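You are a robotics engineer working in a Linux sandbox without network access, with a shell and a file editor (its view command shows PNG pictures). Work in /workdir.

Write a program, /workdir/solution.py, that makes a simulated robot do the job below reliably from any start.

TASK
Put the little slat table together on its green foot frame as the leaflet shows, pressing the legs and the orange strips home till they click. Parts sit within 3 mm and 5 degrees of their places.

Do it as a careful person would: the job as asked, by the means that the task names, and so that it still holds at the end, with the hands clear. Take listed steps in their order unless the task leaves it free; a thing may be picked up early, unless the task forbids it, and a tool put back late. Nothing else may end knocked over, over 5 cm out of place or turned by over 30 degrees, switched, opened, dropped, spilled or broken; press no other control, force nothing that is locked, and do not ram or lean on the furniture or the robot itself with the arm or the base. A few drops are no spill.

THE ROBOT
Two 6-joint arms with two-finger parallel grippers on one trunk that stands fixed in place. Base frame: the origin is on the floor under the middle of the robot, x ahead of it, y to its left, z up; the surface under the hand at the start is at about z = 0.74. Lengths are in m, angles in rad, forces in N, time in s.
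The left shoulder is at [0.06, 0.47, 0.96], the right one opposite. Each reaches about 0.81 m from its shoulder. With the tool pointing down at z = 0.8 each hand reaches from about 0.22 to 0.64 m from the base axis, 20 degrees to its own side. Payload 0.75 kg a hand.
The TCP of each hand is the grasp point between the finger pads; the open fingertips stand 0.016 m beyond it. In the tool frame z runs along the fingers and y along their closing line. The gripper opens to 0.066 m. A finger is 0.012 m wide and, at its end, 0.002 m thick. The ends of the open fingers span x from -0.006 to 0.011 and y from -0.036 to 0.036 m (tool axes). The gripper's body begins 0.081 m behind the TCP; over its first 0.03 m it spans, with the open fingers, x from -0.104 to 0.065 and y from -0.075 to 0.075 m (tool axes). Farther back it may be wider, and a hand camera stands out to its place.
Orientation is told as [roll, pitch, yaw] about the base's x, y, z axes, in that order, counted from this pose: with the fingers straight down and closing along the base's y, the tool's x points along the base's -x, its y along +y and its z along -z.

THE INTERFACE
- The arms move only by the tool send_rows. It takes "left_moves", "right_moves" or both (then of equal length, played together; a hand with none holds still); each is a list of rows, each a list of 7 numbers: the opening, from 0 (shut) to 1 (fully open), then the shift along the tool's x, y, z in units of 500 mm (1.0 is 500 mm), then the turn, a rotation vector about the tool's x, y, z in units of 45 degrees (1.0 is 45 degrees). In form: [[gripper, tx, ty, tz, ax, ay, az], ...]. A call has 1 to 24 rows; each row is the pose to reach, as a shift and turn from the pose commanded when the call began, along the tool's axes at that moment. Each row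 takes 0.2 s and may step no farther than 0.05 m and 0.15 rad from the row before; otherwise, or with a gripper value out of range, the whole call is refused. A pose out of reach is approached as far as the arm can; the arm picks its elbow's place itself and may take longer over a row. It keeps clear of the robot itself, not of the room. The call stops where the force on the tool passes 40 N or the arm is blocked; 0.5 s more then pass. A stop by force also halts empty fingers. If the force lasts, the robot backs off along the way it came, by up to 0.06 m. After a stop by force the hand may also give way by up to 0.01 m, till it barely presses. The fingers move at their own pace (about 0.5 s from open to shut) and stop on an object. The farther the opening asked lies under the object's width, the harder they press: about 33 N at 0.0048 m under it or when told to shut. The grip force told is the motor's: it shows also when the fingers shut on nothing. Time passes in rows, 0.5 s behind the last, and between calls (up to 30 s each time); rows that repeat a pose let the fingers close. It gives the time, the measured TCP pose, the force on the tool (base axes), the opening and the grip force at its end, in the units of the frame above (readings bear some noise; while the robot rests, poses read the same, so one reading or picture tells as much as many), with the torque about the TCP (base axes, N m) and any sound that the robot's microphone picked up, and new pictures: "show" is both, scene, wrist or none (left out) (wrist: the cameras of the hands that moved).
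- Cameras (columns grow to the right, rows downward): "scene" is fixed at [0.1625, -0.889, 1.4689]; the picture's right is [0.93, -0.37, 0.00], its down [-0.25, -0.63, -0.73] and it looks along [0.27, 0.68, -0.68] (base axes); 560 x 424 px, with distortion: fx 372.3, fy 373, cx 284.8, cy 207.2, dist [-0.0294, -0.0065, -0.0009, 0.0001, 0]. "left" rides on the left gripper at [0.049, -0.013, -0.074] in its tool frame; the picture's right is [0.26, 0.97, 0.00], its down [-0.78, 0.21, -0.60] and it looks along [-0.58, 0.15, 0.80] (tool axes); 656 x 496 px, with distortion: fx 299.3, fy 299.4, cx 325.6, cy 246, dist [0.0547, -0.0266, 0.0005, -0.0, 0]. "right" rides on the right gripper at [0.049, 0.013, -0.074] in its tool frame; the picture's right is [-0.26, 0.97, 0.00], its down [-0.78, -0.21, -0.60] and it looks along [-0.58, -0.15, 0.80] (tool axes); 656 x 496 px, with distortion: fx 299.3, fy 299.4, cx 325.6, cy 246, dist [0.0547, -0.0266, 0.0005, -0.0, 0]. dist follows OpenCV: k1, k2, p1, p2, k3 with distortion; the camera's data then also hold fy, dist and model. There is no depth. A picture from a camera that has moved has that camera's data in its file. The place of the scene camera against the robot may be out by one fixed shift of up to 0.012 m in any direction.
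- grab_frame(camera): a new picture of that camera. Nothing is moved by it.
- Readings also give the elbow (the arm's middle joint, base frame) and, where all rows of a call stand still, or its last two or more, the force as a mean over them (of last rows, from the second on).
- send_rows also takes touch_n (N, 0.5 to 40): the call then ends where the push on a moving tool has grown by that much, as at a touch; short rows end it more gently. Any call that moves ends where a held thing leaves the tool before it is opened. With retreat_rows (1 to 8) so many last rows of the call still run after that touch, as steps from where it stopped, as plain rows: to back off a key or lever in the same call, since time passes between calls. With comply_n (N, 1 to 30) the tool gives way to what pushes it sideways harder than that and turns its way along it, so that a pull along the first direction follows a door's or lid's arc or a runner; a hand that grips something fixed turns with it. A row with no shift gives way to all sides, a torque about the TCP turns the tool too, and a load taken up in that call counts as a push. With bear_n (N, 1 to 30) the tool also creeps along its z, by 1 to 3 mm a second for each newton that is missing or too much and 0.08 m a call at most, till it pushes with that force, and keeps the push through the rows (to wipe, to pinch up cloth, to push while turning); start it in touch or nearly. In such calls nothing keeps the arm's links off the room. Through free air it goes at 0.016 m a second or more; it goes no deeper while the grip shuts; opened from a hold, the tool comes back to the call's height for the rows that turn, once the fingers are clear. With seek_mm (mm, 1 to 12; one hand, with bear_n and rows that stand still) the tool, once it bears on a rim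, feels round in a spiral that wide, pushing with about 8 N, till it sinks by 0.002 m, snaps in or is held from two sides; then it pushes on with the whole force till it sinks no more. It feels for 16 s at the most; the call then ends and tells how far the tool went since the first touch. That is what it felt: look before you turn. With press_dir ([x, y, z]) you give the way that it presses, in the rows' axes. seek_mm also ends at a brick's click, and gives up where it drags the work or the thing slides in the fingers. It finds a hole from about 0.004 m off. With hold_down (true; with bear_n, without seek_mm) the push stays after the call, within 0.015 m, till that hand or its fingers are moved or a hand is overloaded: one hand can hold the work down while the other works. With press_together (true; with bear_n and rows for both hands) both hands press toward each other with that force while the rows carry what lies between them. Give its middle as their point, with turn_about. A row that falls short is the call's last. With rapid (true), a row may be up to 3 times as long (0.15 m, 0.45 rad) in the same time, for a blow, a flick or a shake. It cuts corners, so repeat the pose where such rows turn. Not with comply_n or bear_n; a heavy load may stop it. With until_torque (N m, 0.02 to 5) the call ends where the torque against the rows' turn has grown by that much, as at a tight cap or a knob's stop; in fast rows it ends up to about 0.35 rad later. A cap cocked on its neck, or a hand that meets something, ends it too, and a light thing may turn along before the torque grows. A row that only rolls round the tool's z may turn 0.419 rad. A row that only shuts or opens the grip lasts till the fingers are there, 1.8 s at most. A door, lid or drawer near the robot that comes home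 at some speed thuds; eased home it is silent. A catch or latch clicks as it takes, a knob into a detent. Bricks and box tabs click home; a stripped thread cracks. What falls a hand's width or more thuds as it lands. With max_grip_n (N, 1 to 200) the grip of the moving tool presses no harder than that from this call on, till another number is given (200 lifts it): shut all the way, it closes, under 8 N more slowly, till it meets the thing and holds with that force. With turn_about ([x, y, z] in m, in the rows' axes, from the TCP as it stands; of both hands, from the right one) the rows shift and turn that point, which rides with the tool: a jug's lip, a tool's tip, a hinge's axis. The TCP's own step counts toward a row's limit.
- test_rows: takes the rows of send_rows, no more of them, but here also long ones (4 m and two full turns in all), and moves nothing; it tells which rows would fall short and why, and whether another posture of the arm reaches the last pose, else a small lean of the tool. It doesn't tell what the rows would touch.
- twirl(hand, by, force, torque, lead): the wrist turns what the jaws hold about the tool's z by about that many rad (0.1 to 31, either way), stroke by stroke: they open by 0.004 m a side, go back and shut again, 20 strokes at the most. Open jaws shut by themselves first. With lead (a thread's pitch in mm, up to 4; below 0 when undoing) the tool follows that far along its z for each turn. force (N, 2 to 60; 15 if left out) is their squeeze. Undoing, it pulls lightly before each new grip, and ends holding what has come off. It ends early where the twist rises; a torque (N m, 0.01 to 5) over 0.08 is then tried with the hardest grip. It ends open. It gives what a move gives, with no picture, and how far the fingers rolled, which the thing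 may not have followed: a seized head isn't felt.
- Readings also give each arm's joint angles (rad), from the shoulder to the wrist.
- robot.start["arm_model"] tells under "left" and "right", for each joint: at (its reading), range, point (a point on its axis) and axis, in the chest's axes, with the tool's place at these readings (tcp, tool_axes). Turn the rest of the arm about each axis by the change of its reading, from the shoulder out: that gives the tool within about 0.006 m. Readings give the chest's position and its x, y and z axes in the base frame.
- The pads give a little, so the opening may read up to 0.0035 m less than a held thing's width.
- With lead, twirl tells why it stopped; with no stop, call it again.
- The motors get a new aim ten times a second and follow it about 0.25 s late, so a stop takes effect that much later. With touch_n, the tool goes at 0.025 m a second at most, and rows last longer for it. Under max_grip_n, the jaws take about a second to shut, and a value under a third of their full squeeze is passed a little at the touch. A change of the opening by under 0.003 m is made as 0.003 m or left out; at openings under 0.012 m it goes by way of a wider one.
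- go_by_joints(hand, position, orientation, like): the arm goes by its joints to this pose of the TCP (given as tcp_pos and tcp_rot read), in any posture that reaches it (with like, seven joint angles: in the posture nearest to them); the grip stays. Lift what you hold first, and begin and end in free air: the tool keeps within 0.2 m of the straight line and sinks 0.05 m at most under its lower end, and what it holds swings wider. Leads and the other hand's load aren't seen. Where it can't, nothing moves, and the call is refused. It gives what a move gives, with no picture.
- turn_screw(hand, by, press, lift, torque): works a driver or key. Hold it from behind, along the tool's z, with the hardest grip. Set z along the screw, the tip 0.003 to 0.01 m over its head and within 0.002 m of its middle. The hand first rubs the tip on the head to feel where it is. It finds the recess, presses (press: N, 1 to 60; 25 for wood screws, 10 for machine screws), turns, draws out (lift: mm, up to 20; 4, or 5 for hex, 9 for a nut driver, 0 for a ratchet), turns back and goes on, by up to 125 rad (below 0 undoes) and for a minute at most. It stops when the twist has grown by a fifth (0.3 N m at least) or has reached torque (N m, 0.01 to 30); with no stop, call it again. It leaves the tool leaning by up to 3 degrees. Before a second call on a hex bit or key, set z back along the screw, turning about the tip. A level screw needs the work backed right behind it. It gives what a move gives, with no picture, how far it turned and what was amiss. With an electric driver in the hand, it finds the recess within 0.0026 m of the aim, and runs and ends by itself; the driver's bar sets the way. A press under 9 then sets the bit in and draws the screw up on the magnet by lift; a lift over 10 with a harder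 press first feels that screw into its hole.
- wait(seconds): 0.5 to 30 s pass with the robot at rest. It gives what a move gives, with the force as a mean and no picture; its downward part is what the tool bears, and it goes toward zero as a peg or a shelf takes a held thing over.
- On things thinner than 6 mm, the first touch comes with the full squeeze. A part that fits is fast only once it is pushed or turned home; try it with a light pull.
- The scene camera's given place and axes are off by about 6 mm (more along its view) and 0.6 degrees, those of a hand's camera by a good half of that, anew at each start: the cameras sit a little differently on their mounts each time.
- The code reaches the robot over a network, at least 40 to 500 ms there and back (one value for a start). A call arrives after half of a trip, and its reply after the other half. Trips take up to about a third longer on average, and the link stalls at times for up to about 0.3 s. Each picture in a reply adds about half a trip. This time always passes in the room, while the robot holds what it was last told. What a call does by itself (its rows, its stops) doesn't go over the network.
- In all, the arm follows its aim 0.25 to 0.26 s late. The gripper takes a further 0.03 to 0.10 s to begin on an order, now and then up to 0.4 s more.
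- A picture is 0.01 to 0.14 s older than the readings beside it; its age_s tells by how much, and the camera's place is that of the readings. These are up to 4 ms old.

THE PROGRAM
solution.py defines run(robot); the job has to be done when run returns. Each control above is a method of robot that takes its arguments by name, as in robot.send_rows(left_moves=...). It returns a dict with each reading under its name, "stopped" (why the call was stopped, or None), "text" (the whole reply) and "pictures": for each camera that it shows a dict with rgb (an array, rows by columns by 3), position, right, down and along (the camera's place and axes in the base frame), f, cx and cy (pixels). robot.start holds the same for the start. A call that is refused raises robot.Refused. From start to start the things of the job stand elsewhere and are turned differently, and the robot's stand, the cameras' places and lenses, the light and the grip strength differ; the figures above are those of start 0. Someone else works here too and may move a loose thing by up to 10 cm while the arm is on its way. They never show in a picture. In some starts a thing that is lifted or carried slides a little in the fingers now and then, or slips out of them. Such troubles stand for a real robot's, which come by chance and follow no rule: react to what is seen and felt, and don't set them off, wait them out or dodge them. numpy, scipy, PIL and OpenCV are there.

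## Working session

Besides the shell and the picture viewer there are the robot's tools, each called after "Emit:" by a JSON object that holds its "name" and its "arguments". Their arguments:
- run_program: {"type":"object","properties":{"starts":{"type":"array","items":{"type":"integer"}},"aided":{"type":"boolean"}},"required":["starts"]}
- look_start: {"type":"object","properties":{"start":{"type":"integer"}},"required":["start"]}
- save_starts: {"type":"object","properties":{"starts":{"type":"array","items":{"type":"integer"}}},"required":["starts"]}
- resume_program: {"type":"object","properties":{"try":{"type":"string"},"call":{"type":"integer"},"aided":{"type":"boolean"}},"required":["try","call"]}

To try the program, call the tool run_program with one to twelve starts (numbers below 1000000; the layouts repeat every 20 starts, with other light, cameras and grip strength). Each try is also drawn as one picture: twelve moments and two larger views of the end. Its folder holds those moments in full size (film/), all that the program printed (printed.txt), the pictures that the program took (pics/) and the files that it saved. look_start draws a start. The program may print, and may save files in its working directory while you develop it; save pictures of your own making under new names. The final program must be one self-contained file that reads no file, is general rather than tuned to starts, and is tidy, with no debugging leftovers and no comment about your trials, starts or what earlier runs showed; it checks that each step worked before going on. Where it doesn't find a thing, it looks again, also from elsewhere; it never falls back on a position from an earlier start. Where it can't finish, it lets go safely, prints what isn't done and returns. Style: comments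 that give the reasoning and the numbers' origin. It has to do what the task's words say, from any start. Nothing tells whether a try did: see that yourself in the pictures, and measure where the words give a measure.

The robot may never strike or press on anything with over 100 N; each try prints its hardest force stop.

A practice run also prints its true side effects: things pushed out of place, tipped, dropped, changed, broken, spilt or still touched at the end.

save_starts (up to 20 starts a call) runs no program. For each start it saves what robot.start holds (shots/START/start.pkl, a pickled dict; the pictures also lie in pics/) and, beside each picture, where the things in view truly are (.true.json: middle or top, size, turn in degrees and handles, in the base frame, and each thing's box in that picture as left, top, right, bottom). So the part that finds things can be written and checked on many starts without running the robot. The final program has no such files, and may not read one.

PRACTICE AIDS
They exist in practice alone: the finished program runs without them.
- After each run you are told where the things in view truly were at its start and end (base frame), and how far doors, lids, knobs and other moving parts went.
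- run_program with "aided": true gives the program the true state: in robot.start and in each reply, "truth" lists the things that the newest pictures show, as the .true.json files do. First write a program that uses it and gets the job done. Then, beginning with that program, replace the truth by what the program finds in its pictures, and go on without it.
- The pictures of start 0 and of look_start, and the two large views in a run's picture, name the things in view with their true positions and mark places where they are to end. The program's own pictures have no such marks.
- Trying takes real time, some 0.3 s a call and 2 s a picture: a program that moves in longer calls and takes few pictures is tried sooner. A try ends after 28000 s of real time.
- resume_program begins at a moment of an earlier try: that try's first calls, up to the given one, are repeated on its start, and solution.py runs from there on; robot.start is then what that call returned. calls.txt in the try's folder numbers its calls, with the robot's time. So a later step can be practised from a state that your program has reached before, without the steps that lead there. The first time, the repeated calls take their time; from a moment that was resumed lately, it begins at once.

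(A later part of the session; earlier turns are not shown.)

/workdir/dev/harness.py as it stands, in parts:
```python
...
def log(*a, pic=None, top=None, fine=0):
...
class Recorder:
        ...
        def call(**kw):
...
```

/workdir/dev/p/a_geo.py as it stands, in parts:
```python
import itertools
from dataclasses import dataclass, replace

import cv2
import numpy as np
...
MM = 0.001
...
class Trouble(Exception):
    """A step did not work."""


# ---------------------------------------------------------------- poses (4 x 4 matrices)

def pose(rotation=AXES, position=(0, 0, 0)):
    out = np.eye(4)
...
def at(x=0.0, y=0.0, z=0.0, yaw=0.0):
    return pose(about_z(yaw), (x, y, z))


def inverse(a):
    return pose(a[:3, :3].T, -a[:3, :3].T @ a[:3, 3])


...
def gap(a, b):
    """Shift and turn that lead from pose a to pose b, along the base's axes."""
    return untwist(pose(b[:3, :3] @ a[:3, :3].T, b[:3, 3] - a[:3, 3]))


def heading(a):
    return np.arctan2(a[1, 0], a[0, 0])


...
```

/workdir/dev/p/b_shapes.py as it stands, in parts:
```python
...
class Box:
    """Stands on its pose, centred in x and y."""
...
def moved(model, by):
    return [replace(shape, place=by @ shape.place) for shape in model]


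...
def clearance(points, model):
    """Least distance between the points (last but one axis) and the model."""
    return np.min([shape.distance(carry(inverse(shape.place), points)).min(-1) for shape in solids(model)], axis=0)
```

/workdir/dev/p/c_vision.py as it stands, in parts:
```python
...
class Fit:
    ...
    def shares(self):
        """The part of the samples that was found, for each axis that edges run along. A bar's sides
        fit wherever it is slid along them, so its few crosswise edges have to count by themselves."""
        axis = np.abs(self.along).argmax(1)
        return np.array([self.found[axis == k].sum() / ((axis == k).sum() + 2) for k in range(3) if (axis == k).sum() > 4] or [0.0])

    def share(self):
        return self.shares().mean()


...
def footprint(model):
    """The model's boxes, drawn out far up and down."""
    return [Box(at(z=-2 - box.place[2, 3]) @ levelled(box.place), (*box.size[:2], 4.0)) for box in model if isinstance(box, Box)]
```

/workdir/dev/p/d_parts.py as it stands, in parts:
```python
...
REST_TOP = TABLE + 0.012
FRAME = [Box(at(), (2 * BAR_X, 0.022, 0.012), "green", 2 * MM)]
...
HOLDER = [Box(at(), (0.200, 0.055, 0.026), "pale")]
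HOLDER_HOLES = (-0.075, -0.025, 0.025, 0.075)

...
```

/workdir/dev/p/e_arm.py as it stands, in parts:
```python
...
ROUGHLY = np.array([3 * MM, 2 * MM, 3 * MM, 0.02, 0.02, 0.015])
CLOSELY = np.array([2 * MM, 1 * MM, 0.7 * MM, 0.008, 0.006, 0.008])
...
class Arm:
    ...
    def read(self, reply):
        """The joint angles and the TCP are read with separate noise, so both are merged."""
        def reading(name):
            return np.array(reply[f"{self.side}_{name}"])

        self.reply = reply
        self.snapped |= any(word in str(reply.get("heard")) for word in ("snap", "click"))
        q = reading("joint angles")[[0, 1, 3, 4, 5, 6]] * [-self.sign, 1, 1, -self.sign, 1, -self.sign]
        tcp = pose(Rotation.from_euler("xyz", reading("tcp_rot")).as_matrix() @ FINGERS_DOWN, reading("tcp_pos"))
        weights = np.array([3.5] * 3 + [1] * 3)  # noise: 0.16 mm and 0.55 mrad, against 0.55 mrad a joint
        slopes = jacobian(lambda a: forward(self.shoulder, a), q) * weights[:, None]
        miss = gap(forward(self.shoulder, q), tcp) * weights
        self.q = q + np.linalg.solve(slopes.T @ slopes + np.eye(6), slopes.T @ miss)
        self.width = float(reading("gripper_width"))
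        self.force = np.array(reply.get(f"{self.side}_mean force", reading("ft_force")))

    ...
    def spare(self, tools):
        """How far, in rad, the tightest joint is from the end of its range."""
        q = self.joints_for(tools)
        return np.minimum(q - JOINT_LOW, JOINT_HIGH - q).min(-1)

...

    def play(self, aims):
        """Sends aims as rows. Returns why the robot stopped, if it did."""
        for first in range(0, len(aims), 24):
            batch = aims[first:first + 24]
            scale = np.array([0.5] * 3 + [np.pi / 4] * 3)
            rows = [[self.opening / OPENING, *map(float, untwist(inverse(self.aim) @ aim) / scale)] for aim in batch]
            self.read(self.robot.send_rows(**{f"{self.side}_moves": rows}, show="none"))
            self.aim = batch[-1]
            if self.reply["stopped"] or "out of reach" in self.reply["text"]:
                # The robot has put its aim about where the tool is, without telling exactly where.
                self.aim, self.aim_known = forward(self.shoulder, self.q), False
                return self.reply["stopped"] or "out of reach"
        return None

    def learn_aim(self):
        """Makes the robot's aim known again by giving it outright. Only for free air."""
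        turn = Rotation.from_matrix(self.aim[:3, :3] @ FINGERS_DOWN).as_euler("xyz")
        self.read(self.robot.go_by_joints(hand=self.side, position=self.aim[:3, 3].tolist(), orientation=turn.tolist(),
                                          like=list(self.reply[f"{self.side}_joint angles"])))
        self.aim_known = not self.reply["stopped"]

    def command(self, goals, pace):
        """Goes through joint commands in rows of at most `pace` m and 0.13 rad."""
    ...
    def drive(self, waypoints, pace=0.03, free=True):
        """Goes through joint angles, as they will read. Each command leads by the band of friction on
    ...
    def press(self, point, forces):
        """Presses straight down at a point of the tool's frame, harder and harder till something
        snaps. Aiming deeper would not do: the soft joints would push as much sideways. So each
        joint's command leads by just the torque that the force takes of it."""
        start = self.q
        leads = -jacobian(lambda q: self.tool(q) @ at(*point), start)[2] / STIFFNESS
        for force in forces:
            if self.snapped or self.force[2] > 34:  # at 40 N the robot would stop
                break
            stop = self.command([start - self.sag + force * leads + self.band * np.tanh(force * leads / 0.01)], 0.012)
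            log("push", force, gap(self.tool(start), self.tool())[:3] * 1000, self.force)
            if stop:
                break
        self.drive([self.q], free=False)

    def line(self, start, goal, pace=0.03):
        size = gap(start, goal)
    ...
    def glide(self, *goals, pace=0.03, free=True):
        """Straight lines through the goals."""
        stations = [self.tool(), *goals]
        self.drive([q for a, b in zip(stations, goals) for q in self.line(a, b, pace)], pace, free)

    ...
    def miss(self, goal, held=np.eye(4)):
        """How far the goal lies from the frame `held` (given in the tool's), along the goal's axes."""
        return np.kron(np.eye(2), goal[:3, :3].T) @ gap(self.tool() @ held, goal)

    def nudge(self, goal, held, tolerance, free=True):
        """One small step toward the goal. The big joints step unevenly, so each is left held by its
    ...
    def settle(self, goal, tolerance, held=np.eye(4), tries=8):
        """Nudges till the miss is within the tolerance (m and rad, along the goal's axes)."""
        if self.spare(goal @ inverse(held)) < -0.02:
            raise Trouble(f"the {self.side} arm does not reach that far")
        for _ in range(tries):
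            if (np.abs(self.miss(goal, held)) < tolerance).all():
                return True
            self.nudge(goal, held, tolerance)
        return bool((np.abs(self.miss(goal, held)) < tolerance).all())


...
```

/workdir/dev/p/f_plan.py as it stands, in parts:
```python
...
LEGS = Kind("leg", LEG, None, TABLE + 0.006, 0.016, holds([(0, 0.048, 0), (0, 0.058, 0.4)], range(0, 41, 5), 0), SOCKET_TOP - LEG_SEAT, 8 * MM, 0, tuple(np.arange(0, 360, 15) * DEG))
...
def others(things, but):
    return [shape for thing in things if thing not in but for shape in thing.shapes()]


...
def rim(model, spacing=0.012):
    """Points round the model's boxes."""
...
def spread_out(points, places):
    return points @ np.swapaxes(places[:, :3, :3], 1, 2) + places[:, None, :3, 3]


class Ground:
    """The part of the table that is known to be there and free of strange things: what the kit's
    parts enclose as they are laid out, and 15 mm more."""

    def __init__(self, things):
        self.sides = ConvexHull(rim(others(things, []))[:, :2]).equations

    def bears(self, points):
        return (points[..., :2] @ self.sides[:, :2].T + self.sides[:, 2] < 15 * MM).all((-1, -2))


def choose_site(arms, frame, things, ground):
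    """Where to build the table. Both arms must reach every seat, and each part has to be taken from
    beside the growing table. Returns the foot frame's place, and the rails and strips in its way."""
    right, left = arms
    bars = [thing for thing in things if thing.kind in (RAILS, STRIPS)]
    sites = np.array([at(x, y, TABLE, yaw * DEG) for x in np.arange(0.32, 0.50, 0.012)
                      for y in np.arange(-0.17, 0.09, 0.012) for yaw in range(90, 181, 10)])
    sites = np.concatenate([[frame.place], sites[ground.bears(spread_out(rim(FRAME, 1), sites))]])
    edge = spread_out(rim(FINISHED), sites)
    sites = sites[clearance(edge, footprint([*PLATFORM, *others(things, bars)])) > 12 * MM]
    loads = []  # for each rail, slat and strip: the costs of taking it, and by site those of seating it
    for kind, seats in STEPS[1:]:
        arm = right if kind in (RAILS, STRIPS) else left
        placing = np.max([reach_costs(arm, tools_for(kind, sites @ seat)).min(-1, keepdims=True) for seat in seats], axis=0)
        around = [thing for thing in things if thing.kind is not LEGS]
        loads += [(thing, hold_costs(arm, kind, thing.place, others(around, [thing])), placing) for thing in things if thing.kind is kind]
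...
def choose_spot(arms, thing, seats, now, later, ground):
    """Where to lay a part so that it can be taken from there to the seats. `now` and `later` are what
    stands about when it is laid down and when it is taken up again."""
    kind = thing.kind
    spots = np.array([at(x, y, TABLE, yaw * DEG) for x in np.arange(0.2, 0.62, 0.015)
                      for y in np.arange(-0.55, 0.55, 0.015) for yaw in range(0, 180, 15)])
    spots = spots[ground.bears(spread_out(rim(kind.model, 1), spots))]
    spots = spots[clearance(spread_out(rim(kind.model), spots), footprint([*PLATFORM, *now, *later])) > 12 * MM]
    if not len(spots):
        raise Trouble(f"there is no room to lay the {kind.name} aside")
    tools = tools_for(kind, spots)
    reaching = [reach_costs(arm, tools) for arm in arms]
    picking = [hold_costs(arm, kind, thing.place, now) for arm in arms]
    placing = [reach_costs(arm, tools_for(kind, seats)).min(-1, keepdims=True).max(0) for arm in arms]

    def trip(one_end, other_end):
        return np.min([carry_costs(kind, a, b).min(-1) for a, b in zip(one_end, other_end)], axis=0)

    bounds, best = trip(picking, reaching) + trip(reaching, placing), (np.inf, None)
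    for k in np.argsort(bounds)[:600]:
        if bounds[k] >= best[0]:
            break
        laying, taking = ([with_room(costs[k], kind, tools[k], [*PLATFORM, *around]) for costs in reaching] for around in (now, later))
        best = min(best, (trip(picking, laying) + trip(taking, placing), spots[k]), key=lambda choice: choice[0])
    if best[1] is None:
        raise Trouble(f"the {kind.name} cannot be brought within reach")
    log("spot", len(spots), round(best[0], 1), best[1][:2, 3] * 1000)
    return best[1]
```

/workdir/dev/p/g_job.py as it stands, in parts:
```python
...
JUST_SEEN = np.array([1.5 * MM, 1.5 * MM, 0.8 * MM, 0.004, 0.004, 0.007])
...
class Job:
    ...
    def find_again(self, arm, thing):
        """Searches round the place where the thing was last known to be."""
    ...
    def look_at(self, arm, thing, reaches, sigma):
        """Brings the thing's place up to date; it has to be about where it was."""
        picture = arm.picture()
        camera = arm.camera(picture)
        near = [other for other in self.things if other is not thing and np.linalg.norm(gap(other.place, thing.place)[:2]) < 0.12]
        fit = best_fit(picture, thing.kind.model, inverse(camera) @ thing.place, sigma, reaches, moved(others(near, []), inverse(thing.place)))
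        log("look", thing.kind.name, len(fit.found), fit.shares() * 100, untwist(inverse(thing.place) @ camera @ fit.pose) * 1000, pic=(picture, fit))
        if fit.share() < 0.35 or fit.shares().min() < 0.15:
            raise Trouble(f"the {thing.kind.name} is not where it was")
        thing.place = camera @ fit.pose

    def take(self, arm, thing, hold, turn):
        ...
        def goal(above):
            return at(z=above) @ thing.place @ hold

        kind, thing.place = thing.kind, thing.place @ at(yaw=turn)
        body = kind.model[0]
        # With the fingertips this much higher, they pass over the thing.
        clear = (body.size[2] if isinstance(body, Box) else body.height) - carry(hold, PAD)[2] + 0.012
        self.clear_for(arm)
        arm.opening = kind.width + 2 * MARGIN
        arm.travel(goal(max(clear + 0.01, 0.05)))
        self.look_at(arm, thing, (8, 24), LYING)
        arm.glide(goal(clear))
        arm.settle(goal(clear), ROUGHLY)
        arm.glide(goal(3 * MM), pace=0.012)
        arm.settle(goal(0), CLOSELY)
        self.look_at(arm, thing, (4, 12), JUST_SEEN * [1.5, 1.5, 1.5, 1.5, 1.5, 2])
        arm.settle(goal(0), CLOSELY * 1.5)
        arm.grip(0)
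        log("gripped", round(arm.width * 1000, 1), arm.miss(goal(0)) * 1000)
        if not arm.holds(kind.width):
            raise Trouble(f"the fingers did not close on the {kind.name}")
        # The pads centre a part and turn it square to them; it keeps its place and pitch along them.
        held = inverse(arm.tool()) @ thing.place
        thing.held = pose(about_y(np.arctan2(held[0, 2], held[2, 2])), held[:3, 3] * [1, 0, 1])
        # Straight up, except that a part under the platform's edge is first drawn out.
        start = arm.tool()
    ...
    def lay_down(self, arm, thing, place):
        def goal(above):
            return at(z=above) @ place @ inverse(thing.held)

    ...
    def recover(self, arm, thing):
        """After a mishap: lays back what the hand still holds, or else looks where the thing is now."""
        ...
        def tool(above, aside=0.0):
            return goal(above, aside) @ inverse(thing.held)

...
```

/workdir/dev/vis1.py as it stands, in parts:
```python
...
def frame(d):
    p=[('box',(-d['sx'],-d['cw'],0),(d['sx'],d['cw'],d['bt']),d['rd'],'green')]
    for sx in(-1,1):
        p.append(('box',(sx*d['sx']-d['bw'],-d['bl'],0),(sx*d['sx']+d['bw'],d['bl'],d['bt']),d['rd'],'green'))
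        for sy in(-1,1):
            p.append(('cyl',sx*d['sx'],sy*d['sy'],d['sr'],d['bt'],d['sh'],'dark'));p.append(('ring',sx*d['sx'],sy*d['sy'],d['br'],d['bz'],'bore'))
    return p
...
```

```bash
cd /workdir/dev; sed -n 241,470p p/g_job.py
```

```text
        """The best way to carry one of the things to the place: arm, thing, hold, and the part's turn
        at either end. On top of the table nothing stands in the hand's way."""
        best = (DETOUR if on_top and things[0].kind in (RAILS, STRIPS) else np.inf, None)
        for arm, thing in itertools.product(self.arms, things):
            kind, around = thing.kind, self.obstacles(thing)
            picking = hold_costs(arm, kind, thing.place, around if thing.place[2, 3] < TABLE + RAIL_SEAT - 0.01 else [])
            placing = hold_costs(arm, kind, place, [] if on_top else around)
            costs = carry_costs(kind, picking, placing) + (arm not in self.at_work) / 2
            k = costs.argmin()
            way = (arm, thing, kind.holds[k][0], kind.turns[picking[k].argmin()], kind.turns[placing[k].argmin()])
            best = min(best, (costs[k], way), key=lambda choice: choice[0])
        log("HOLD", things[0].kind.name, round(best[0], 1), *((best[1][0].side, untwist(best[1][2] @ inverse(pose(FINGERS_DOWN)))[[0, 4]] * 1000) if best[1] else ()))
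        return best[1]

    def recover(self, arm, thing):
        """After a mishap: lays back what the hand still holds, or else looks where the thing is now."""
        if thing.held is not None and arm.holds(thing.kind.width):
            self.lay_down(arm, thing, thing.place)
            return
        if thing.held is not None and thing.kind is not LEGS:
            thing.place = at(*(arm.tool() @ thing.held)[:2, 3], TABLE, heading(thing.place))
        self.release(arm, thing, 0.03)
        arm.opening = OPENING
        self.find_again(arm, thing)

    def shift(self, thing, choose_place):
        """Lays a thing elsewhere on the table."""
        for attempts_left in range(3, -1, -1):
            place = choose_place()
            way = self.choose_hold([thing], place)
            if way is None:
                raise Trouble(f"the {thing.kind.name} cannot be moved")
            arm, _, hold, turn, turn_there = way
            try:
                self.take(arm, thing, hold, turn)
                self.lay_down(arm, thing, place @ at(yaw=turn_there))
                return
            except Trouble as trouble:
                log("TROUBLE", trouble)
                self.recover(arm, thing)
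                if not attempts_left:
                    raise

    def lay_aside(self, thing, site):
        seats = site @ np.array(dict(STEPS)[thing.kind])
        later = others(self.things, [thing]) + moved(FINISHED, site)
        self.shift(thing, lambda: choose_spot(self.arms, thing, seats, self.obstacles(thing), later, self.ground))

    def make_room(self):
        """Moves the foot frame to where both arms can work on it."""
        site, in_way = choose_site(self.arms, self.frame, self.things, self.ground)
        log("SITE", self.frame.place[:2, 3] * 1000, heading(self.frame.place) / DEG, site[:2, 3] * 1000, heading(site) / DEG, [t.kind.name for t in in_way])
        for thing in in_way:
            self.lay_aside(thing, site)
        if not np.allclose(site, self.frame.place):
            self.shift(self.frame, lambda: site)

    # -- putting a part on the frame

    def look_in_hand(self, picture, thing, reaches):
        """A part may have slid along the pads or pivoted between them."""
        arm, kind = picture.arm, thing.kind
        pivot = at(*carry(inverse(thing.held), PAD - [0, 0, 3 * MM]))
        fit = best_fit(picture, moved(kind.model, inverse(pivot)), inverse(arm.eye) @ thing.held @ pivot, IN_HAND, reaches)
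        held = arm.eye @ fit.pose @ inverse(pivot)
        log("in hand", kind.name, len(fit.found), fit.shares() * 100, untwist(inverse(thing.held @ pivot) @ held @ pivot) * 1000, pic=(picture, fit))
        if not arm.holds(kind.width):
            raise Trouble(f"the {kind.name} is no longer in the hand")
        if fit.share() > 0.3:
            thing.held = held

    def look_at_table(self, picture, part, place, reaches, sigma):
        """Brings the growing table's place up to date. A part at `place` hides some of it."""
        camera, before = picture.arm.camera(picture), self.frame.place
        fit = best_fit(picture, self.assembly(), inverse(camera) @ before, sigma, reaches, moved(part.kind.model, inverse(before) @ place))
        log("table", len(fit.found), fit.shares() * 100, untwist(inverse(before) @ camera @ fit.pose) * 1000, pic=(picture, fit))
        if fit.found.sum() < max(25, 0.3 * len(fit.found)):
            raise Trouble("the table is not where it was")
        self.frame.place = camera @ fit.pose

    def measure(self, arm, thing, reaches, sigma):
        """Sees the held part and the growing table in one picture, so that the arm's errors drop out."""
        picture = arm.picture()
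        self.look_in_hand(picture, thing, (3, 10, 32))
        self.look_at_table(picture, thing, arm.tool() @ thing.held, reaches, sigma)

    def engage(self, arm, thing, seat):
        """Lowers the held part till its holes, or a leg's foot, have gone in."""
        def goal(above, aside=0.0):
            return self.frame.place @ seat @ at(0, aside, kind.entry + above)

        def tool(above, aside=0.0):
            return goal(above, aside) @ inverse(thing.held)

        kind = thing.kind
        fine = np.array([0.7 * MM, 0.6 * MM, 1.2 * MM, 0.012, 0.009, 0.03 if kind is LEGS else 0.005])
        self.frame.place = at(*self.frame.place[:2, 3], TABLE, heading(self.frame.place))
        # A long part would hide its own seat, so the first look is taken from beside it.
        arm.travel(tool(0.022, 0 if kind is LEGS else 0.022 * np.sign(-seat[:3, 1] @ seat[:3, 3])), thing.held)
        self.measure(arm, thing, (8, 24), LYING)
        for _ in range(4):
            arm.glide(tool(0.014), tool(0.006), pace=0.012)
            arm.settle(goal(4 * MM), 2 * fine, thing.held)
            self.measure(arm, thing, (4, 12), JUST_SEEN)
            arm.settle(goal(3 * MM), fine, thing.held)
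            log("hover", arm.miss(goal(0), thing.held) * 1000)
            for depths in (np.linspace(0, kind.depth, 4), [kind.depth] * 2):
                for depth in depths:
                    arm.nudge(goal(-depth), thing.held, fine, free=False)
                log("engaged", arm.miss(goal(0), thing.held) * 1000, arm.force)
                self.measure(arm, thing, (4, 12), JUST_SEEN)
                # An end that has landed beside its hole stays at the height of entry.
                holes = carry(inverse(goal(0)) @ arm.tool() @ thing.held, kind.holes) - kind.holes
                log("holes", holes.ravel() * 1000)
                if holes[:, 2].max() < -0.35 * kind.depth and np.abs(holes[:, :2]).max() < 3 * MM:
                    return
        raise Trouble(f"the {kind.name} does not go onto its seat")

    def press_on(self, arm, point, forces):
        """Presses with the shut fingertips on top of something."""
        tilts = np.arange(0, 46, 5) * DEG
        tools = np.array([tool_at(point + TIP * np.sin(tilt) * AXES[2], arm.bearing(point), tilt) @ at(*-PAD) for tilt in tilts])
        costs = reach_costs(arm, tools) + (tilts / (30 * DEG)) ** 2
        if costs.min() == np.inf:
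            raise Trouble("the place to press on is out of reach")
        tool = tools[costs.argmin()]
        arm.grip(0)
        arm.glide(at(z=0.03) @ tool, at(z=0.013) @ tool)
        arm.settle(at(z=0.010) @ tool, ROUGHLY)
        arm.glide(at(z=2 * MM) @ tool, pace=0.004, free=False)
        arm.press(PAD, forces)
        arm.glide(at(z=0.03) @ arm.tool())

    def drive_leg_home(self, arm, leg, seat):
        place = self.frame.place @ seat
        arm.glide(at(z=5 * MM) @ place @ inverse(leg.held), at(z=1 * MM) @ place @ inverse(leg.held), pace=0.004, free=False)
        arm.press(leg.held[:3, 3], (5, 9, 13, 17))
        if not arm.snapped:
            # The leg slides in the grip at about 19 N. Held by its spigot, its shoulder takes the push.
            arm.grip(LEGS.width + 2 * MARGIN)
            tips = carry(arm.tool(), PAD)
            on_spigot = at(*carry(place, (0, 0, LEG_BODY + 6 * MM + TIP * np.hypot(*arm.tool()[:2, 2]))) - tips) @ arm.tool()
            arm.glide(on_spigot, pace=0.012)
            arm.settle(on_spigot, CLOSELY)
            arm.grip(0)
            log("spigot", round(arm.width * 1000, 1))
            for _ in range(2):
                arm.press(PAD, (12, 18, 22, 26, 30, 33))
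        self.release(arm, leg, 0.07)
        return arm.snapped

    def sits(self, arm, thing, seat):
        """Looks whether a part that has been let go lies on its seat."""
        arm.grip(thing.kind.width + 0.02)
        picture = arm.picture()
        self.look_at_table(picture, thing, thing.place, (4, 12), JUST_SEEN * 1.5)
        camera, kind, place = arm.camera(picture), thing.kind, self.frame.place @ seat
        fit = best_fit(picture, kind.model, inverse(camera) @ place, [2 * MM, 2 * MM, 4 * MM, 0.03, 0.04, 0.02], (3, 8, 24),
                       moved(self.assembly(), inverse(seat)))
        thing.place = camera @ fit.pose
        off = carry(inverse(place) @ thing.place, kind.holes) - kind.holes
        log("sits", kind.name, len(fit.found), fit.shares() * 100, off.ravel() * 1000, pic=(picture, fit))
        return fit.share() > 0.4 and np.abs(off).max() < 3 * MM

    def bring_home(self, arm, thing, seat):
        """Lets go of an engaged part and sees to it that it is right down."""
        if thing.kind is LEGS:
            return self.drive_leg_home(arm, thing, seat)
        self.release(arm, thing, 0.035)
        thing.place = self.frame.place @ seat
        height = thing.kind.model[0].size[2]
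        if thing.kind is STRIPS:
            self.sits(arm, thing, seat)
            for x in (0, -0.034, 0.034):
                if not arm.snapped:
                    self.press_on(arm, carry(self.frame.place @ seat, (x, 0, height)), (5, 10, 14, 18, 22, 26, 30))
            return arm.snapped
        if self.sits(arm, thing, seat):
            return True
        # A part that sticks askew on its pegs is helped down at its higher end.
        looking_from = arm.tool()
        self.press_on(arm, max(carry(thing.place, [(x, 0, height) for x in (-0.034, 0.034)]), key=lambda point: point[2]), (3, 6))
        arm.glide(looking_from)
        return self.sits(arm, thing, seat)

    def mount(self, kind, seat):
        """Puts one part of this kind on its seat."""
        spare_parts = self.of_kind(kind)
        for _ in range(6):
            way = self.choose_hold(spare_parts, self.frame.place @ seat, on_top=kind is not LEGS)
            if way is None:
                self.lay_aside(spare_parts[0], self.frame.place)
                continue
            arm, thing, hold, turn, turn_there = way
            try:
                self.take(arm, thing, hold, turn)
                arm.snapped = False
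                self.engage(arm, thing, seat @ at(yaw=turn_there))
                thing.place = self.frame.place @ seat @ at(yaw=turn_there)
                if self.bring_home(arm, thing, seat @ at(yaw=turn_there)):
                    self.things.remove(thing)
                    self.built.append((kind, seat))
                    return
                log("TROUBLE not home")
                spare_parts = [thing]
            except Trouble as trouble:
                log("TROUBLE", trouble)
                self.recover(arm, thing)
        raise Trouble(f"the {kind.name} could not be fitted")

    def build(self):
        for kind, seats in STEPS:
            # The far seats come first, so that the hand need not reach over the near ones.
            shoulder = (self.left if kind in (DARK_SLATS, PALE_SLATS) else self.right).shoulder
            for seat in sorted(seats, key=lambda seat: -np.linalg.norm((self.frame.place @ seat)[:3, 3] - shoulder)):
                if not any(seat is done for _, done in self.built):
                    self.mount(kind, seat)
                    checkpoint(self)

    def not_done(self):
        counts = [(kind, len(seats) - sum(kind is done for done, _ in self.built)) for kind, seats in STEPS]
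        return ", ".join(f"{count} x {kind.name}" for kind, count in counts if count)
```

```bash
cd /workdir/runs; grep -h -i -B6 -A6 "pop" 019_*/log.txt | cut -c1-220 | head -60; grep -h SOUND 019_*/log.txt | cut -d' ' -f2- | sort | uniq -c; ls; cat 019_204/printed.txt | head
```

```text
#474 holes [-0.0 0.3 -3.1 -0.0 0.1 -4.9] 
#478 table 372 [59.8 55.9 72.2] [-0.0 0.7 -0.8 4.3 -2.1 -1.5] [131]
#478 sits strip 170 [97.4 90.9] [-0.2 0.6 3.5 -0.2 0.5 1.6] [132]
#482 push 5 [0.2 0.0 -0.5] [3.1 3.3 9.6] 
#483 SOUND ['heard: snap'] 
#483 push 10 [0.5 -0.6 -1.1] [2.1 2.9 11.6] 
#484 SOUND ['heard: pop'] 
#485 SOUND ['heard: snap'] 
#485 CHECKPOINT 
#485 HOLD strip 1.2 right [-56.6 0.0] 
#488 look strip 180 [86.2 62.5] [1.0 -0.2 1.6 -0.4 -1.5 1.8] [133]
#491   nudge [0 1 0] step [0.0 7.1 0.0 -2.0 0.1 3.7] err [-0.0 6.0 -0.6 -3.7 2.1 3.0] miss [1.2 -1.3 -2.8 7.3 3.7 -0.7] 
#492   nudge [0 1 0] step [0.0 -5.8 0.0 3.7 -1.6 -3.0] err [0.4 3.8 -1.7 -1.0 1.0 -1.6] miss [0.6 -0.1 -1.4 3.1 1.4 2.6] 
--
#471 holes [0.0 0.6 -2.6 0.0 0.8 -4.2] 
#475 table 450 [78.8 60.0] [0.8 0.6 -0.1 1.3 -3.5 6.1] [129]
#475 sits strip 180 [95.4 90.6] [-0.4 0.1 3.5 -0.4 0.1 1.1] [130]
#479 push 5 [0.0 -0.3 -0.8] [0.2 0.3 7.3] 
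#480 SOUND ['heard: snap'] 
#480 push 10 [0.3 -0.6 -2.0] [2.3 4.1 13.3] 
#481 SOUND ['heard: pop'] 
#482 SOUND ['heard: snap'] 
#482 CHECKPOINT 
#482 HOLD strip 1.7 right [-59.5 -174.5] 
#485 look strip 177 [97.4 69.0] [-0.1 1.1 0.9 -1.5 0.9 -3.7] [131]
#487   nudge [1 1 0] step [5.2 8.0 0.0 -3.5 6.6 7.5] err [-0.4 -1.4 0.1 -5.0 -1.5 6.9] miss [-0.1 -1.1 0.4 -1.7 3.5 -3.3] 
#489   nudge [0 1 0] step [0.0 14.4 0.0 -7.3 -8.5 1.8] err [0.1 1.6 0.3 -4.6 -1.9 0.9] miss [-0.2 -0.4 -0.4 -1.7 1.6 3.6] 
      2 SOUND ['heard: pop'] 
     38 SOUND ['heard: snap'] 
002_start1
003_start0
004_start0
004_start20
005_start19
005_start9
006_start16
006_start19
007_start5
008_start5
009_start26
009_start5
010_start1
010_start8
011_start100
011_start102
011_start107
011_start114
011_start115
011_start118
012_start101
012_start112
013_start112
014_start101
015_start112
016_start112
017_start112
018_start112
019_start101
019_start118
019_start200
019_start204
019_start210
019_start213cat: 019_204/printed.txt: No such file or directory
```

```bash
cd /workdir/runs; grep -B22 -A22 "STOPPED" 019_204/log.txt | cut -c1-240; cat ../dev/stats.py
```

```text
import sys,re,glob,numpy as np,collections
np.set_printoptions(precision=1,suppress=True,linewidth=200)
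D=collections.defaultdict(list)
def arr(l): return [np.array(x.split(),float) for x in re.findall(r'\[([-\d\. ]+)\]',l) if '.' in x]
for f in sum([glob.glob(f'/workdir/runs/{p}/log.txt') for p in sys.argv[1:]],[]):
    kind='';run=f.split('/')[-2][9:]
    for l in open(f):
        w=l.split()
        if len(w)<2: continue
        tag=(run,w[0],w[-1])
        if w[1]=='HOLD': kind=w[2] if w[2] not in('pale','dark') else w[2]
        A=arr(l)
        if w[1] in('look','in','table','sits'):
            D[(w[1]+' share',kind)].append((A[0].mean(),tag));D[(w[1]+' minshare',kind)].append((A[0].min(),tag))
        if w[1]=='in': D[('in x',kind)].append((-abs(A[1][0]),tag));D[('in pitch',kind)].append((-abs(A[1][4]),tag))
        if w[1]=='holes': D[('holes z',kind)].append((-max(A[0][2],A[0][5]),tag));D[('holes xy',kind)].append((-np.abs(A[0][[0,1,3,4]]).max(),tag))
        if w[1]=='sits' and kind!='strip': D[('sits off',kind)].append((-np.abs(A[1]).max(),tag))
        if w[1]=='hover': D[('hover xy',kind)].append((-np.abs(A[0][:2]).max(),tag))
        if w[1]=='table': D[('table xy',kind)].append((-np.abs(A[1][:2]).max(),tag))
        if w[1]=='gripped': D[('grip z',kind)].append((-abs(A[0][2]),tag))
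for k in sorted(D):
    v=sorted(D[k]);x=np.array([a for a,_ in v]);print('%-14s %-6s n%3d'%(*k,len(x)),np.abs(np.percentile(x,[50,10,0])),' '.join(v[0][1]))grep: 019_204/log.txt: No such file or directory
```

```bash
cd /workdir/runs; grep -B22 -A22 "STOPPED" 019_start204/log.txt | cut -c1-240; ls 019_start204; cat 019_start204/printed.txt | head; for r in 019_*; do echo $r; grep -A9 "sits strip" $r/log.txt | grep -E "push|SOUND|sits" | cut -c1-200; done
```

```text
#426 gripped 29.1 [-0.0 1.1 -0.1 3.4 4.0 2.2] 
#429 in hand pale slat 140 [78.1 76.7] [0.9 0.0 -0.2 -2.4 -4.9 8.7] [112]
#429 table 387 [71.2 59.5 66.7] [-0.1 -0.3 1.0 -4.9 -0.0 -4.1] [113]
#431 in hand pale slat 140 [75.4 83.3] [0.0 -0.0 -0.1 -1.9 0.4 -0.2] [114]
#431 table 485 [68.3 48.7 77.3] [-0.0 -0.1 0.3 3.2 2.8 0.4] [115]
#432   nudge [0 1 0] step [0.0 3.8 0.0 -1.5 -1.5 -2.1] err [-0.2 0.8 1.6 1.4 -2.3 -1.1] miss [-0.1 -0.2 0.8 0.8 -5.1 -0.1] 
#432 hover [-0.1 -0.2 -2.2 0.8 -5.1 -0.1] 
#433   nudge [0 1 0] step [0.0 3.5 0.0 -0.8 -2.1 0.7] err [0.3 2.3 0.5 0.3 4.5 -1.1] miss [1.0 -0.3 2.5 1.6 -13.7 -0.9] 
#434   nudge [0 0 0] step [0.0 0.0 0.0 -1.5 -5.5 1.9] err [0.1 0.6 -1.7 4.1 7.1 -2.0] miss [0.9 -0.7 0.0 -0.9 -14.2 -0.3] 
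#435   nudge [0 1 0] step [0.0 5.2 0.0 -4.2 -8.7 2.1] err [0.0 -2.2 1.7 4.5 -5.8 -3.5] miss [-1.1 -0.9 -2.0 -0.6 -4.3 -1.5] 
#436   nudge [0 1 0] step [0.0 5.5 0.0 -4.6 1.7 3.6] err [-0.1 1.9 0.4 1.8 4.3 -2.2] miss [0.8 -0.3 2.1 1.5 -18.0 -0.9] 
#436 engaged [0.8 -0.3 9.1 1.5 -18.0 -0.9] [-2.8 3.9 -0.2] 
#437 in hand pale slat 140 [97.4 83.3] [-0.1 -0.0 0.1 -0.6 0.8 -0.4] [116]
#437 table 470 [67.6 50.8 73.5] [0.0 0.4 0.3 2.8 0.8 -0.7] [117]
#437 holes [-0.8 0.2 -7.5 -0.8 0.4 -11.2] 
#441 table 729 [54.5 45.9] [0.4 0.6 0.5 6.7 -0.2 4.1] [118]
#441 sits pale slat 149 [96.2 81.0] [-0.6 0.4 -0.7 -0.6 -0.1 -0.8] [119]
#441 CHECKPOINT 
#441 HOLD strip 0.6 right [-55.2 87.3] 
#444 look strip 170 [98.7 90.9] [-0.8 0.9 1.6 -1.3 1.4 -0.9] [120]
#447   nudge [1 1 0] step [-2.8 22.3 0.0 2.8 -26.3 -1.0] err [1.9 -22.0 -0.4 -2.5 26.1 1.4] miss [-1.0 -0.2 8.0 -2.7 -4.4 2.6] 
#448   nudge [0 1 0] step [0.0 22.2 0.0 -0.9 -25.5 2.9] err [-0.0 -22.3 -0.1 0.8 24.8 -1.8] miss [-0.8 -0.3 8.1 -2.5 -3.5 1.6] 
#449 STOPPED stopped in row 1 (right hand): the force on the tool passed its limit at 42 N (the readings are from after the stop); the commanded pose is now the measured one 
#449 TROUBLE the right arm stopped: stopped in row 1 (right hand): the force on the tool passed its limit at 42 N (the readings are from after the stop); the commanded pose is now the measured one 
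#455 top [121]
#455 search strip 0.55 [364.0 -444.0] 170 1 
#455 again strip [361.2 -443.0 743.3 -0.3 -3.8 2974.9] [122]
#455 HOLD strip 0.3 right [-53.8 174.5] 
#457 look strip 170 [98.7 90.9] [1.3 0.3 1.6 -2.1 0.8 1.2] [123]
#459   nudge [0 1 0] step [0.0 -17.4 0.0 -0.7 7.3 0.0] err [0.4 3.2 1.3 1.1 -2.1 -0.2] miss [-0.1 -0.1 -1.1 -1.4 -6.8 -0.5] 
#461   nudge [0 0 0] step [0.0 0.0 0.0 3.6 -5.9 -7.2] err [0.4 1.5 -0.2 -1.8 -4.6 -0.6] miss [1.3 -0.1 -0.1 -1.2 2.5 2.4] 
#462 look strip 170 [91.4 90.9] [0.5 0.1 -0.9 -3.9 2.9 -1.6] [124]
#463 gripped 17.3 [0.7 -0.9 0.7 7.6 5.4 4.5] 
#466 in hand strip 141 [81.3 86.4] [0.0 0.1 -0.4 -3.5 -1.8 -7.9] [125]
#466 table 251 [48.5 66.0 50.0] [0.6 -0.8 1.6 5.0 -2.6 -2.3] [126]
#468 in hand strip 142 [91.1 90.9] [0.0 0.1 0.3 -3.8 -0.5 -0.1] [127]
#468 table 186 [57.5 58.3 62.5] [-0.2 -0.0 -0.1 -1.0 -0.5 -1.5] [128]
#469   nudge [0 0 0] step [0.0 0.0 0.0 -4.6 -2.1 1.4] err [-0.3 1.2 -0.2 0.2 1.6 -1.0] miss [0.4 0.1 0.2 10.8 -0.3 -0.6] 
#469 hover [0.4 0.1 -2.8 10.8 -0.3 -0.6] 
#470   nudge [0 1 0] step [0.0 5.2 0.0 0.4 -4.4 0.5] err [0.4 3.9 -0.1 0.1 -2.5 -0.5] miss [-0.2 -0.4 2.0 11.2 -2.5 -0.5] 
#471   nudge [0 0 0] step [0.0 0.0 0.0 -1.0 0.7 1.0] err [-0.5 -0.1 0.5 1.6 1.1 -0.8] miss [0.3 -0.1 0.8 11.6 -4.8 0.2] 
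#472   nudge [0 0 0] step [0.0 0.0 0.0 -0.4 -1.6 -0.0] err [-0.0 0.6 -1.7 0.4 3.2 0.0] miss [0.2 -0.1 -0.7 11.8 -5.3 0.1] 
#473   nudge [0 1 0] step [0.0 3.5 0.0 -0.4 -3.0 -0.0] err [0.3 1.2 -0.2 -0.3 -0.3 0.5] miss [-0.1 -0.2 0.5 13.0 -6.1 0.4] 
#473 engaged [-0.1 -0.2 4.5 13.0 -6.1 0.4] [-2.7 -4.8 2.9] 
#474 in hand strip 141 [98.4 86.4] [0.1 0.1 0.6 -6.4 4.1 -0.6] [129]
calls.txt
ck
dbg
drive.pkl
film
film.png
log.txt
pics
printed.txt
rec.pkl
solution.py
019_start101
#477 sits strip 180 [89.5 71.9] [-1.0 1.1 4.3 -1.0 -0.2 1.6] [129]
#481 push 5 [-0.2 0.0 -1.0] [4.4 4.0 9.2] 
#482 push 10 [-0.4 -0.1 -1.2] [6.1 6.5 13.7] 
#483 push 14 [-0.7 -0.4 -1.3] [1.4 2.6 14.5] 
#484 SOUND ['heard: snap'] 
#484 push 18 [-0.6 -0.7 -2.1] [0.7 0.5 16.2] 
#517 sits strip 180 [97.4 62.5] [-0.7 0.6 2.1 -0.7 0.6 1.4] [139]
#523 push 5 [-0.3 -0.4 -0.7] [0.5 -0.3 6.3] 
#524 push 10 [-0.2 -0.4 -0.8] [1.7 2.9 11.6] 
#525 SOUND ['heard: snap'] 
#525 push 14 [0.6 -0.7 -2.1] [-0.3 0.1 14.1] 
019_start118
#530 sits strip 170 [79.6 90.9] [-0.1 -0.9 1.4 -0.1 1.5 1.8] [137]
#534 push 5 [-0.5 -0.6 -1.4] [-1.6 -3.9 6.4] 
#535 push 10 [-0.4 -0.8 -1.4] [0.6 -1.6 12.4] 
#536 SOUND ['heard: snap'] 
#536 push 14 [0.2 -0.7 -2.4] [1.1 0.9 17.1] 
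#568 sits strip 170 [75.7 77.3] [0.9 -0.8 0.1 0.8 0.1 1.5] [147]
#572 push 5 [-0.7 -0.4 -1.9] [0.9 0.5 5.9] 
#573 push 10 [-0.6 -0.4 -2.0] [1.0 1.2 11.4] 
#574 SOUND ['heard: snap'] 
#574 push 14 [-0.8 -0.9 -3.1] [1.2 0.1 13.6] 
019_start200
#522 sits strip 170 [94.1 90.9] [-0.4 0.5 2.4 -0.4 0.4 1.6] [145]
#527 push 5 [-0.1 -0.0 -0.2] [2.9 4.8 10.6] 
#528 push 10 [-0.1 -0.1 -0.3] [3.7 3.6 13.0] 
#529 SOUND ['heard: snap'] 
#529 push 14 [0.3 -0.8 -1.1] [0.6 -0.5 16.5] 
#559 sits strip 170 [83.6 59.1] [0.2 1.2 4.3 0.2 0.5 1.3] [155]
#564 push 5 [-0.1 0.1 -0.9] [3.4 0.6 8.0] 
#565 push 10 [-0.2 -0.1 -1.1] [2.3 0.5 14.5] 
#566 push 14 [-0.3 0.1 -1.3] [2.8 1.7 17.8] 
#567 SOUND ['heard: snap'] 
#567 push 18 [-0.1 -0.1 -2.3] [0.6 -0.7 20.0] 
019_start204
#478 sits strip 170 [97.4 90.9] [-0.2 0.6 3.5 -0.2 0.5 1.6] [132]
#482 push 5 [0.2 0.0 -0.5] [3.1 3.3 9.6] 
#483 SOUND ['heard: snap'] 
#483 push 10 [0.5 -0.6 -1.1] [2.1 2.9 11.6] 
#484 SOUND ['heard: pop'] 
#485 SOUND ['heard: snap'] 
#524 sits strip 180 [96.1 68.8] [0.4 -1.1 2.5 0.4 -1.8 0.5] [144]
#528 push 5 [0.0 0.1 -0.5] [-1.4 -1.2 6.2] 
#529 push 10 [-0.1 0.3 -0.6] [3.3 2.4 14.8] 
#530 SOUND ['heard: snap'] 
#530 push 14 [-0.3 0.4 -1.5] [1.7 1.5 17.2] 
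019_start210
#440 sits strip 180 [98.7 62.5] [-0.5 -0.1 1.5 -0.5 0.9 1.5] [140]
#444 push 5 [-0.6 -0.4 -0.5] [0.3 -0.1 6.7] 
#445 push 10 [-0.8 -0.4 -0.6] [3.6 2.4 12.8] 
#446 push 14 [-1.1 -0.7 -0.5] [-1.8 -1.1 15.3] 
#447 SOUND ['heard: snap'] 
#447 push 18 [-0.8 -0.3 -1.3] [7.3 6.0 20.1] 
#483 sits strip 170 [97.4 90.9] [-0.4 0.6 2.2 -0.4 -0.1 1.0] [150]
#488 push 5 [-1.0 -1.3 -5.6] [1.8 2.8 5.3] 
#489 push 10 [-1.2 -1.7 -6.0] [-3.7 -4.7 9.3] 
#490 SOUND ['heard: snap'] 
#490 push 14 [-0.9 -1.1 -6.8] [-0.7 -1.0 13.5] 
019_start213
#475 sits strip 180 [95.4 90.6] [-0.4 0.1 3.5 -0.4 0.1 1.1] [130]
#479 push 5 [0.0 -0.3 -0.8] [0.2 0.3 7.3] 
#480 SOUND ['heard: snap'] 
#480 push 10 [0.3 -0.6 -2.0] [2.3 4.1 13.3] 
#481 SOUND ['heard: pop'] 
#482 SOUND ['heard: snap'] 
#512 sits strip 177 [88.2 51.7] [-0.3 -0.1 2.5 -0.3 -0.8 1.0] [140]
#516 push 5 [0.1 0.1 -0.3] [1.4 0.9 7.3] 
#517 push 10 [-0.2 -0.2 -0.4] [0.9 0.5 13.1] 
#518 SOUND ['heard: snap'] 
#518 push 14 [0.2 -0.3 -1.5] [1.4 1.1 15.5] 
```

```bash
cd /workdir/dev; rm -rf p_old2; cp -r p p_old2; python - <<'E'
import re
def sub(f,a,b,n=1):
    s=open('p/'+f).read(); assert s.count(a)>=1,(f,a); assert n!=1 or s.count(a)==1,(f,a,s.count(a)); open('p/'+f,'w').write(s.replace(a,b))
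sub('a_geo.py','import itertools\n','import itertools\nimport re\nfrom contextlib import suppress\n')
sub('a_geo.py','''    """A step did not work."""
''','''    """A step did not work."""


class TableLost(Trouble):
    """The growing table is not where it was."""
''')
sub('e_arm.py','''        self.snapped |= any(word in str(reply.get("heard")) for word in ("snap", "click"))
''','''        for sound in re.findall("snap|click|pop", str(reply.get("heard"))):
            self.snapped = sound != "pop"  # a catch pops when it lets go again
''')
sub('e_arm.py','''            self.read(self.robot.send_rows(**{f"{self.side}_moves": rows}, show="none"))
''','''            self.call("send_rows", **{f"{self.side}_moves": rows}, show="none")
''')
sub('e_arm.py','''        self.read(self.robot.go_by_joints(hand=self.side, position=self.aim[:3, 3].tolist(), orientation=turn.tolist(),
                                          like=list(self.reply[f"{self.side}_joint angles"])))
''','''        self.call("go_by_joints", hand=self.side, position=self.aim[:3, 3].tolist(), orientation=turn.tolist(),
                  like=list(self.reply[f"{self.side}_joint angles"]))
''')
sub('e_arm.py','''    def play(self, aims):
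''','''    def call(self, control, **arguments):
        try:
            self.read(getattr(self.robot, control)(**arguments))
        except self.robot.Refused as refusal:
            raise Trouble(f"the robot refused a move: {refusal}") from refusal

    def play(self, aims):
''')
sub('e_arm.py','''        for force in forces:
            if self.snapped or self.force[2] > 34:  # at 40 N the robot would stop
                break
            stop = self.command([start - self.sag + force * leads + self.band * np.tanh(force * leads / 0.01)], 0.012)
            log("push", force, gap(self.tool(start), self.tool())[:3] * 1000, self.force)
            if stop:
                break
        self.drive([self.q], free=False)
''','''        for force in forces:
            if self.force[2] > 34:  # at 40 N the robot would stop
                break
            caught = self.snapped  # after the snap, one more push seats the part fully
            stop = self.command([start - self.sag + force * leads + self.band * np.tanh(force * leads / 0.01)], 0.012)
            log("push", force, gap(self.tool(start), self.tool())[:3] * 1000, self.force)
            if stop or caught:
                break
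        self.drive([self.q], 0.003, free=False)
''')
sub('e_arm.py','''        """Nudges till the miss is within the tolerance (m and rad, along the goal's axes)."""
        if self.spare(goal @ inverse(held)) < -0.02:
            raise Trouble(f"the {self.side} arm does not reach that far")
        for _ in range(tries):
            if (np.abs(self.miss(goal, held)) < tolerance).all():
                return True
            self.nudge(goal, held, tolerance)
        return bool((np.abs(self.miss(goal, held)) < tolerance).all())
''','''        """Nudges, in free air, till the miss is within the tolerance (m and rad, along the goal's axes)."""
        if self.spare(goal @ inverse(held)) < -0.02:
            raise Trouble(f"the {self.side} arm does not reach that far")
        for _ in range(tries):
            if (np.abs(self.miss(goal, held)) < tolerance).all():
                return
            self.nudge(goal, held, tolerance)
            if self.force[2] > 20:  # friction alone shows as up to 15 N
                raise Trouble(f"the {self.side} hand has met something")
''')
sub('f_plan.py','''    """The part of the table that is known to be there and free of strange things: what the kit's
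    parts enclose as they are laid out, and 15 mm more."""

    def __init__(self, things):
        self.sides = ConvexHull(rim(others(things, []))[:, :2]).equations

    def bears(self, points):
        return (points[..., :2] @ self.sides[:, :2].T + self.sides[:, 2] < 15 * MM).all((-1, -2))
''','''    """The part of the table that is known to be there and free of strange things: what the kit's
    parts enclose as they are laid out, and 15 mm more, but for the rest under the six slats."""

    def __init__(self, things):
        self.sides = ConvexHull(rim(others(things, []))[:, :2]).equations
        self.slots = np.array([thing.place for thing in things if thing.kind.level == REST_TOP])
        along = np.angle(np.sum([np.exp(2j * heading(slot)) for slot in self.slots])) / 2
        self.rest = footprint(moved(SLAT_REST, at(*self.slots[:, :3, 3].mean(0), along)))

    def free(self, model, places):
        """Those of the places at which the model would lie flat on the table."""
        corners = spread_out(rim(model, 1), places)
        places = places[(corners[..., :2] @ self.sides[:, :2].T + self.sides[:, 2] < 15 * MM).all((-1, -2))]
        return places[clearance(spread_out(rim(model), places), self.rest) > 8 * MM]
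''')
sub('f_plan.py','sites[ground.bears(spread_out(rim(FRAME, 1), sites))]','ground.free(FRAME, sites)')
sub('f_plan.py','''    spots = spots[ground.bears(spread_out(rim(kind.model, 1), spots))]
''','''    spots = np.array([*ground.free(kind.model, spots), *(ground.slots if kind.level == REST_TOP else ())]).reshape(-1, 4, 4)
''')
sub('f_plan.py','table")\n\n\n\n\ndef','table")\n\n\ndef')
sub('d_parts.py','HOLDER_HOLES =','SLAT_REST = [Box(at(), (0.136, 0.290, 0.012))]\nHOLDER_HOLES =')
sub('g_job.py','''        if fit.share() < 0.35 or fit.shares().min() < 0.15:
''','''        if fit.share() < 0.35 or (fit.shares().min() < 0.15 and thing.kind is not LEGS):
''')
sub('g_job.py','''        arm.glide(goal(clear))
        arm.settle(goal(clear), ROUGHLY)
        arm.glide(goal(3 * MM), pace=0.012)
        arm.settle(goal(0), CLOSELY)
        self.look_at(arm, thing, (4, 12), JUST_SEEN * [1.5, 1.5, 1.5, 1.5, 1.5, 2])
        arm.settle(goal(0), CLOSELY * 1.5)
''','''        arm.glide(goal(clear))
        self.look_at(arm, thing, (4, 12), 1.5 * JUST_SEEN)
        arm.settle(goal(clear), ROUGHLY)
        arm.glide(goal(3 * MM), pace=0.012)
        self.look_at(arm, thing, (4, 12), 1.5 * JUST_SEEN)
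        arm.settle(goal(0), CLOSELY)
''')
sub('g_job.py','''            self.lay_down(arm, thing, thing.place)
            return
''','''            with suppress(Trouble):
                self.lay_down(arm, thing, thing.place)
                return
''')
sub('g_job.py','raise Trouble("the table is not where it was")','raise TableLost("the table is not where it was")')
sub('g_job.py','''                thing.place = self.frame.place @ seat @ at(yaw=turn_there)
''','''                thing.place, spare_parts = self.frame.place @ seat @ at(yaw=turn_there), [thing]
''')
sub('g_job.py','''                log("TROUBLE not home")
                spare_parts = [thing]
            except Trouble as trouble:
                log("TROUBLE", trouble)
                self.recover(arm, thing)
''','''                log("TROUBLE not home")
            except Trouble as trouble:
                log("TROUBLE", trouble)
                self.recover(arm, thing)
                if isinstance(trouble, TableLost):
                    self.find_again(arm, self.frame)
''')
E
cat t_plan.py; cd /workdir/runs; grep -E "TROUBLE|STOPPED|again" 019_*/log.txt | cut -c1-260
```

```text
import sys,time;sys.path.insert(0,'/workdir/dev')
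from ev import *
S=load('/workdir/v/off'+sys.argv[1]);r=replay(S,'011_start100');DEG=S.DEG;at=S.at
K={'pegged rail':S.RAILS,'keeper strip':S.STRIPS,'pale slat':S.PALE_SLATS,'dark slat':S.DARK_SLATS,'table leg':S.LEGS,'leg holder':S.LEG_HOLDER}
S.log=lambda *a,**k:None
for s in range(int(sys.argv[1]),20,2):
    job=S.Job(r)
    tp=true_places(S,s);job.things=things=[S.Thing(K[n],p) for n in K for p in tp[n]];job.frame=frame=S.Thing(S.FOOT,tp['foot frame'][0]);t=time.time();job.ground=S.Ground([frame,*things])
    msg=[];costs=[]
    def shift(thing,choose):
        p=choose();w=job.choose_hold([thing],p);msg.append(f'{thing.kind.name}->{p[:2,3]*1000} {w and w[0].side[0]}');thing.place=p
    job.shift=shift
    def mount(kind,seat):
        S.log=lambda *a,**k:costs.append(f'{a[2]}{a[3][0] if len(a)>3 else ""}') if a[0]=='HOLD' else None
        w=job.choose_hold(job.of_kind(kind),frame.place@seat,kind is not S.LEGS)
        if w is None: msg.append('NO HOLD '+kind.name);job.things.remove(job.of_kind(kind)[0])
        else: job.things.remove(w[1]);job.at_work=[w[0]]
        job.built.append((kind,seat));S.log=lambda *a,**k:None
    job.mount=mount;S.checkpoint=lambda j:None
    try: job.make_room();job.build()
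    except S.Trouble as e: msg.append(str(e))
    print(s,round(S.heading(frame.place)/DEG),msg,' '.join(costs),'%.0fs'%(time.time()-t),flush=True)
019_start118/log.txt:#369 STOPPED stopped in row 5 (left hand): the held thing left the tool; the commanded pose is now the measured one 
019_start118/log.txt:#369 TROUBLE the left arm stopped: stopped in row 5 (left hand): the held thing left the tool; the commanded pose is now the measured one 
019_start118/log.txt:#375 again pale slat [382.5 184.0 753.6 26.1 26.1 2928.3] [083]
019_start118/log.txt:#388 STOPPED stopped in row 4 (left hand): the held thing left the tool; the commanded pose is now the measured one 
019_start118/log.txt:#388 TROUBLE the left arm stopped: stopped in row 4 (left hand): the held thing left the tool; the commanded pose is now the measured one 
019_start118/log.txt:#394 again pale slat [382.7 184.3 753.4 15.2 26.2 2935.9] [087]
019_start200/log.txt:#428 TROUBLE the pale slat is not where it was 
019_start200/log.txt:#432 again pale slat [501.3 229.1 753.0 12.7 -1.0 2617.2] [121]
019_start200/log.txt:#453 STOPPED stopped in row 4 (left hand): the held thing left the tool; the commanded pose is now the measured one 
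019_start200/log.txt:#453 TROUBLE the left arm stopped: stopped in row 4 (left hand): the held thing left the tool; the commanded pose is now the measured one 
019_start200/log.txt:#459 again pale slat [497.5 238.6 752.9 1.8 -21.1 2578.7] [125]
019_start204/log.txt:#449 STOPPED stopped in row 1 (right hand): the force on the tool passed its limit at 42 N (the readings are from after the stop); the commanded pose is now the measured one 
019_start204/log.txt:#449 TROUBLE the right arm stopped: stopped in row 1 (right hand): the force on the tool passed its limit at 42 N (the readings are from after the stop); the commanded pose is now the measured one 
019_start204/log.txt:#455 again strip [361.2 -443.0 743.3 -0.3 -3.8 2974.9] [122]
019_start213/log.txt:#67 TROUBLE the leg is not where it was 
019_start213/log.txt:#71 again leg holder [533.0 -365.0 741.6 -1.8 -1.4 1559.1] [008]
```

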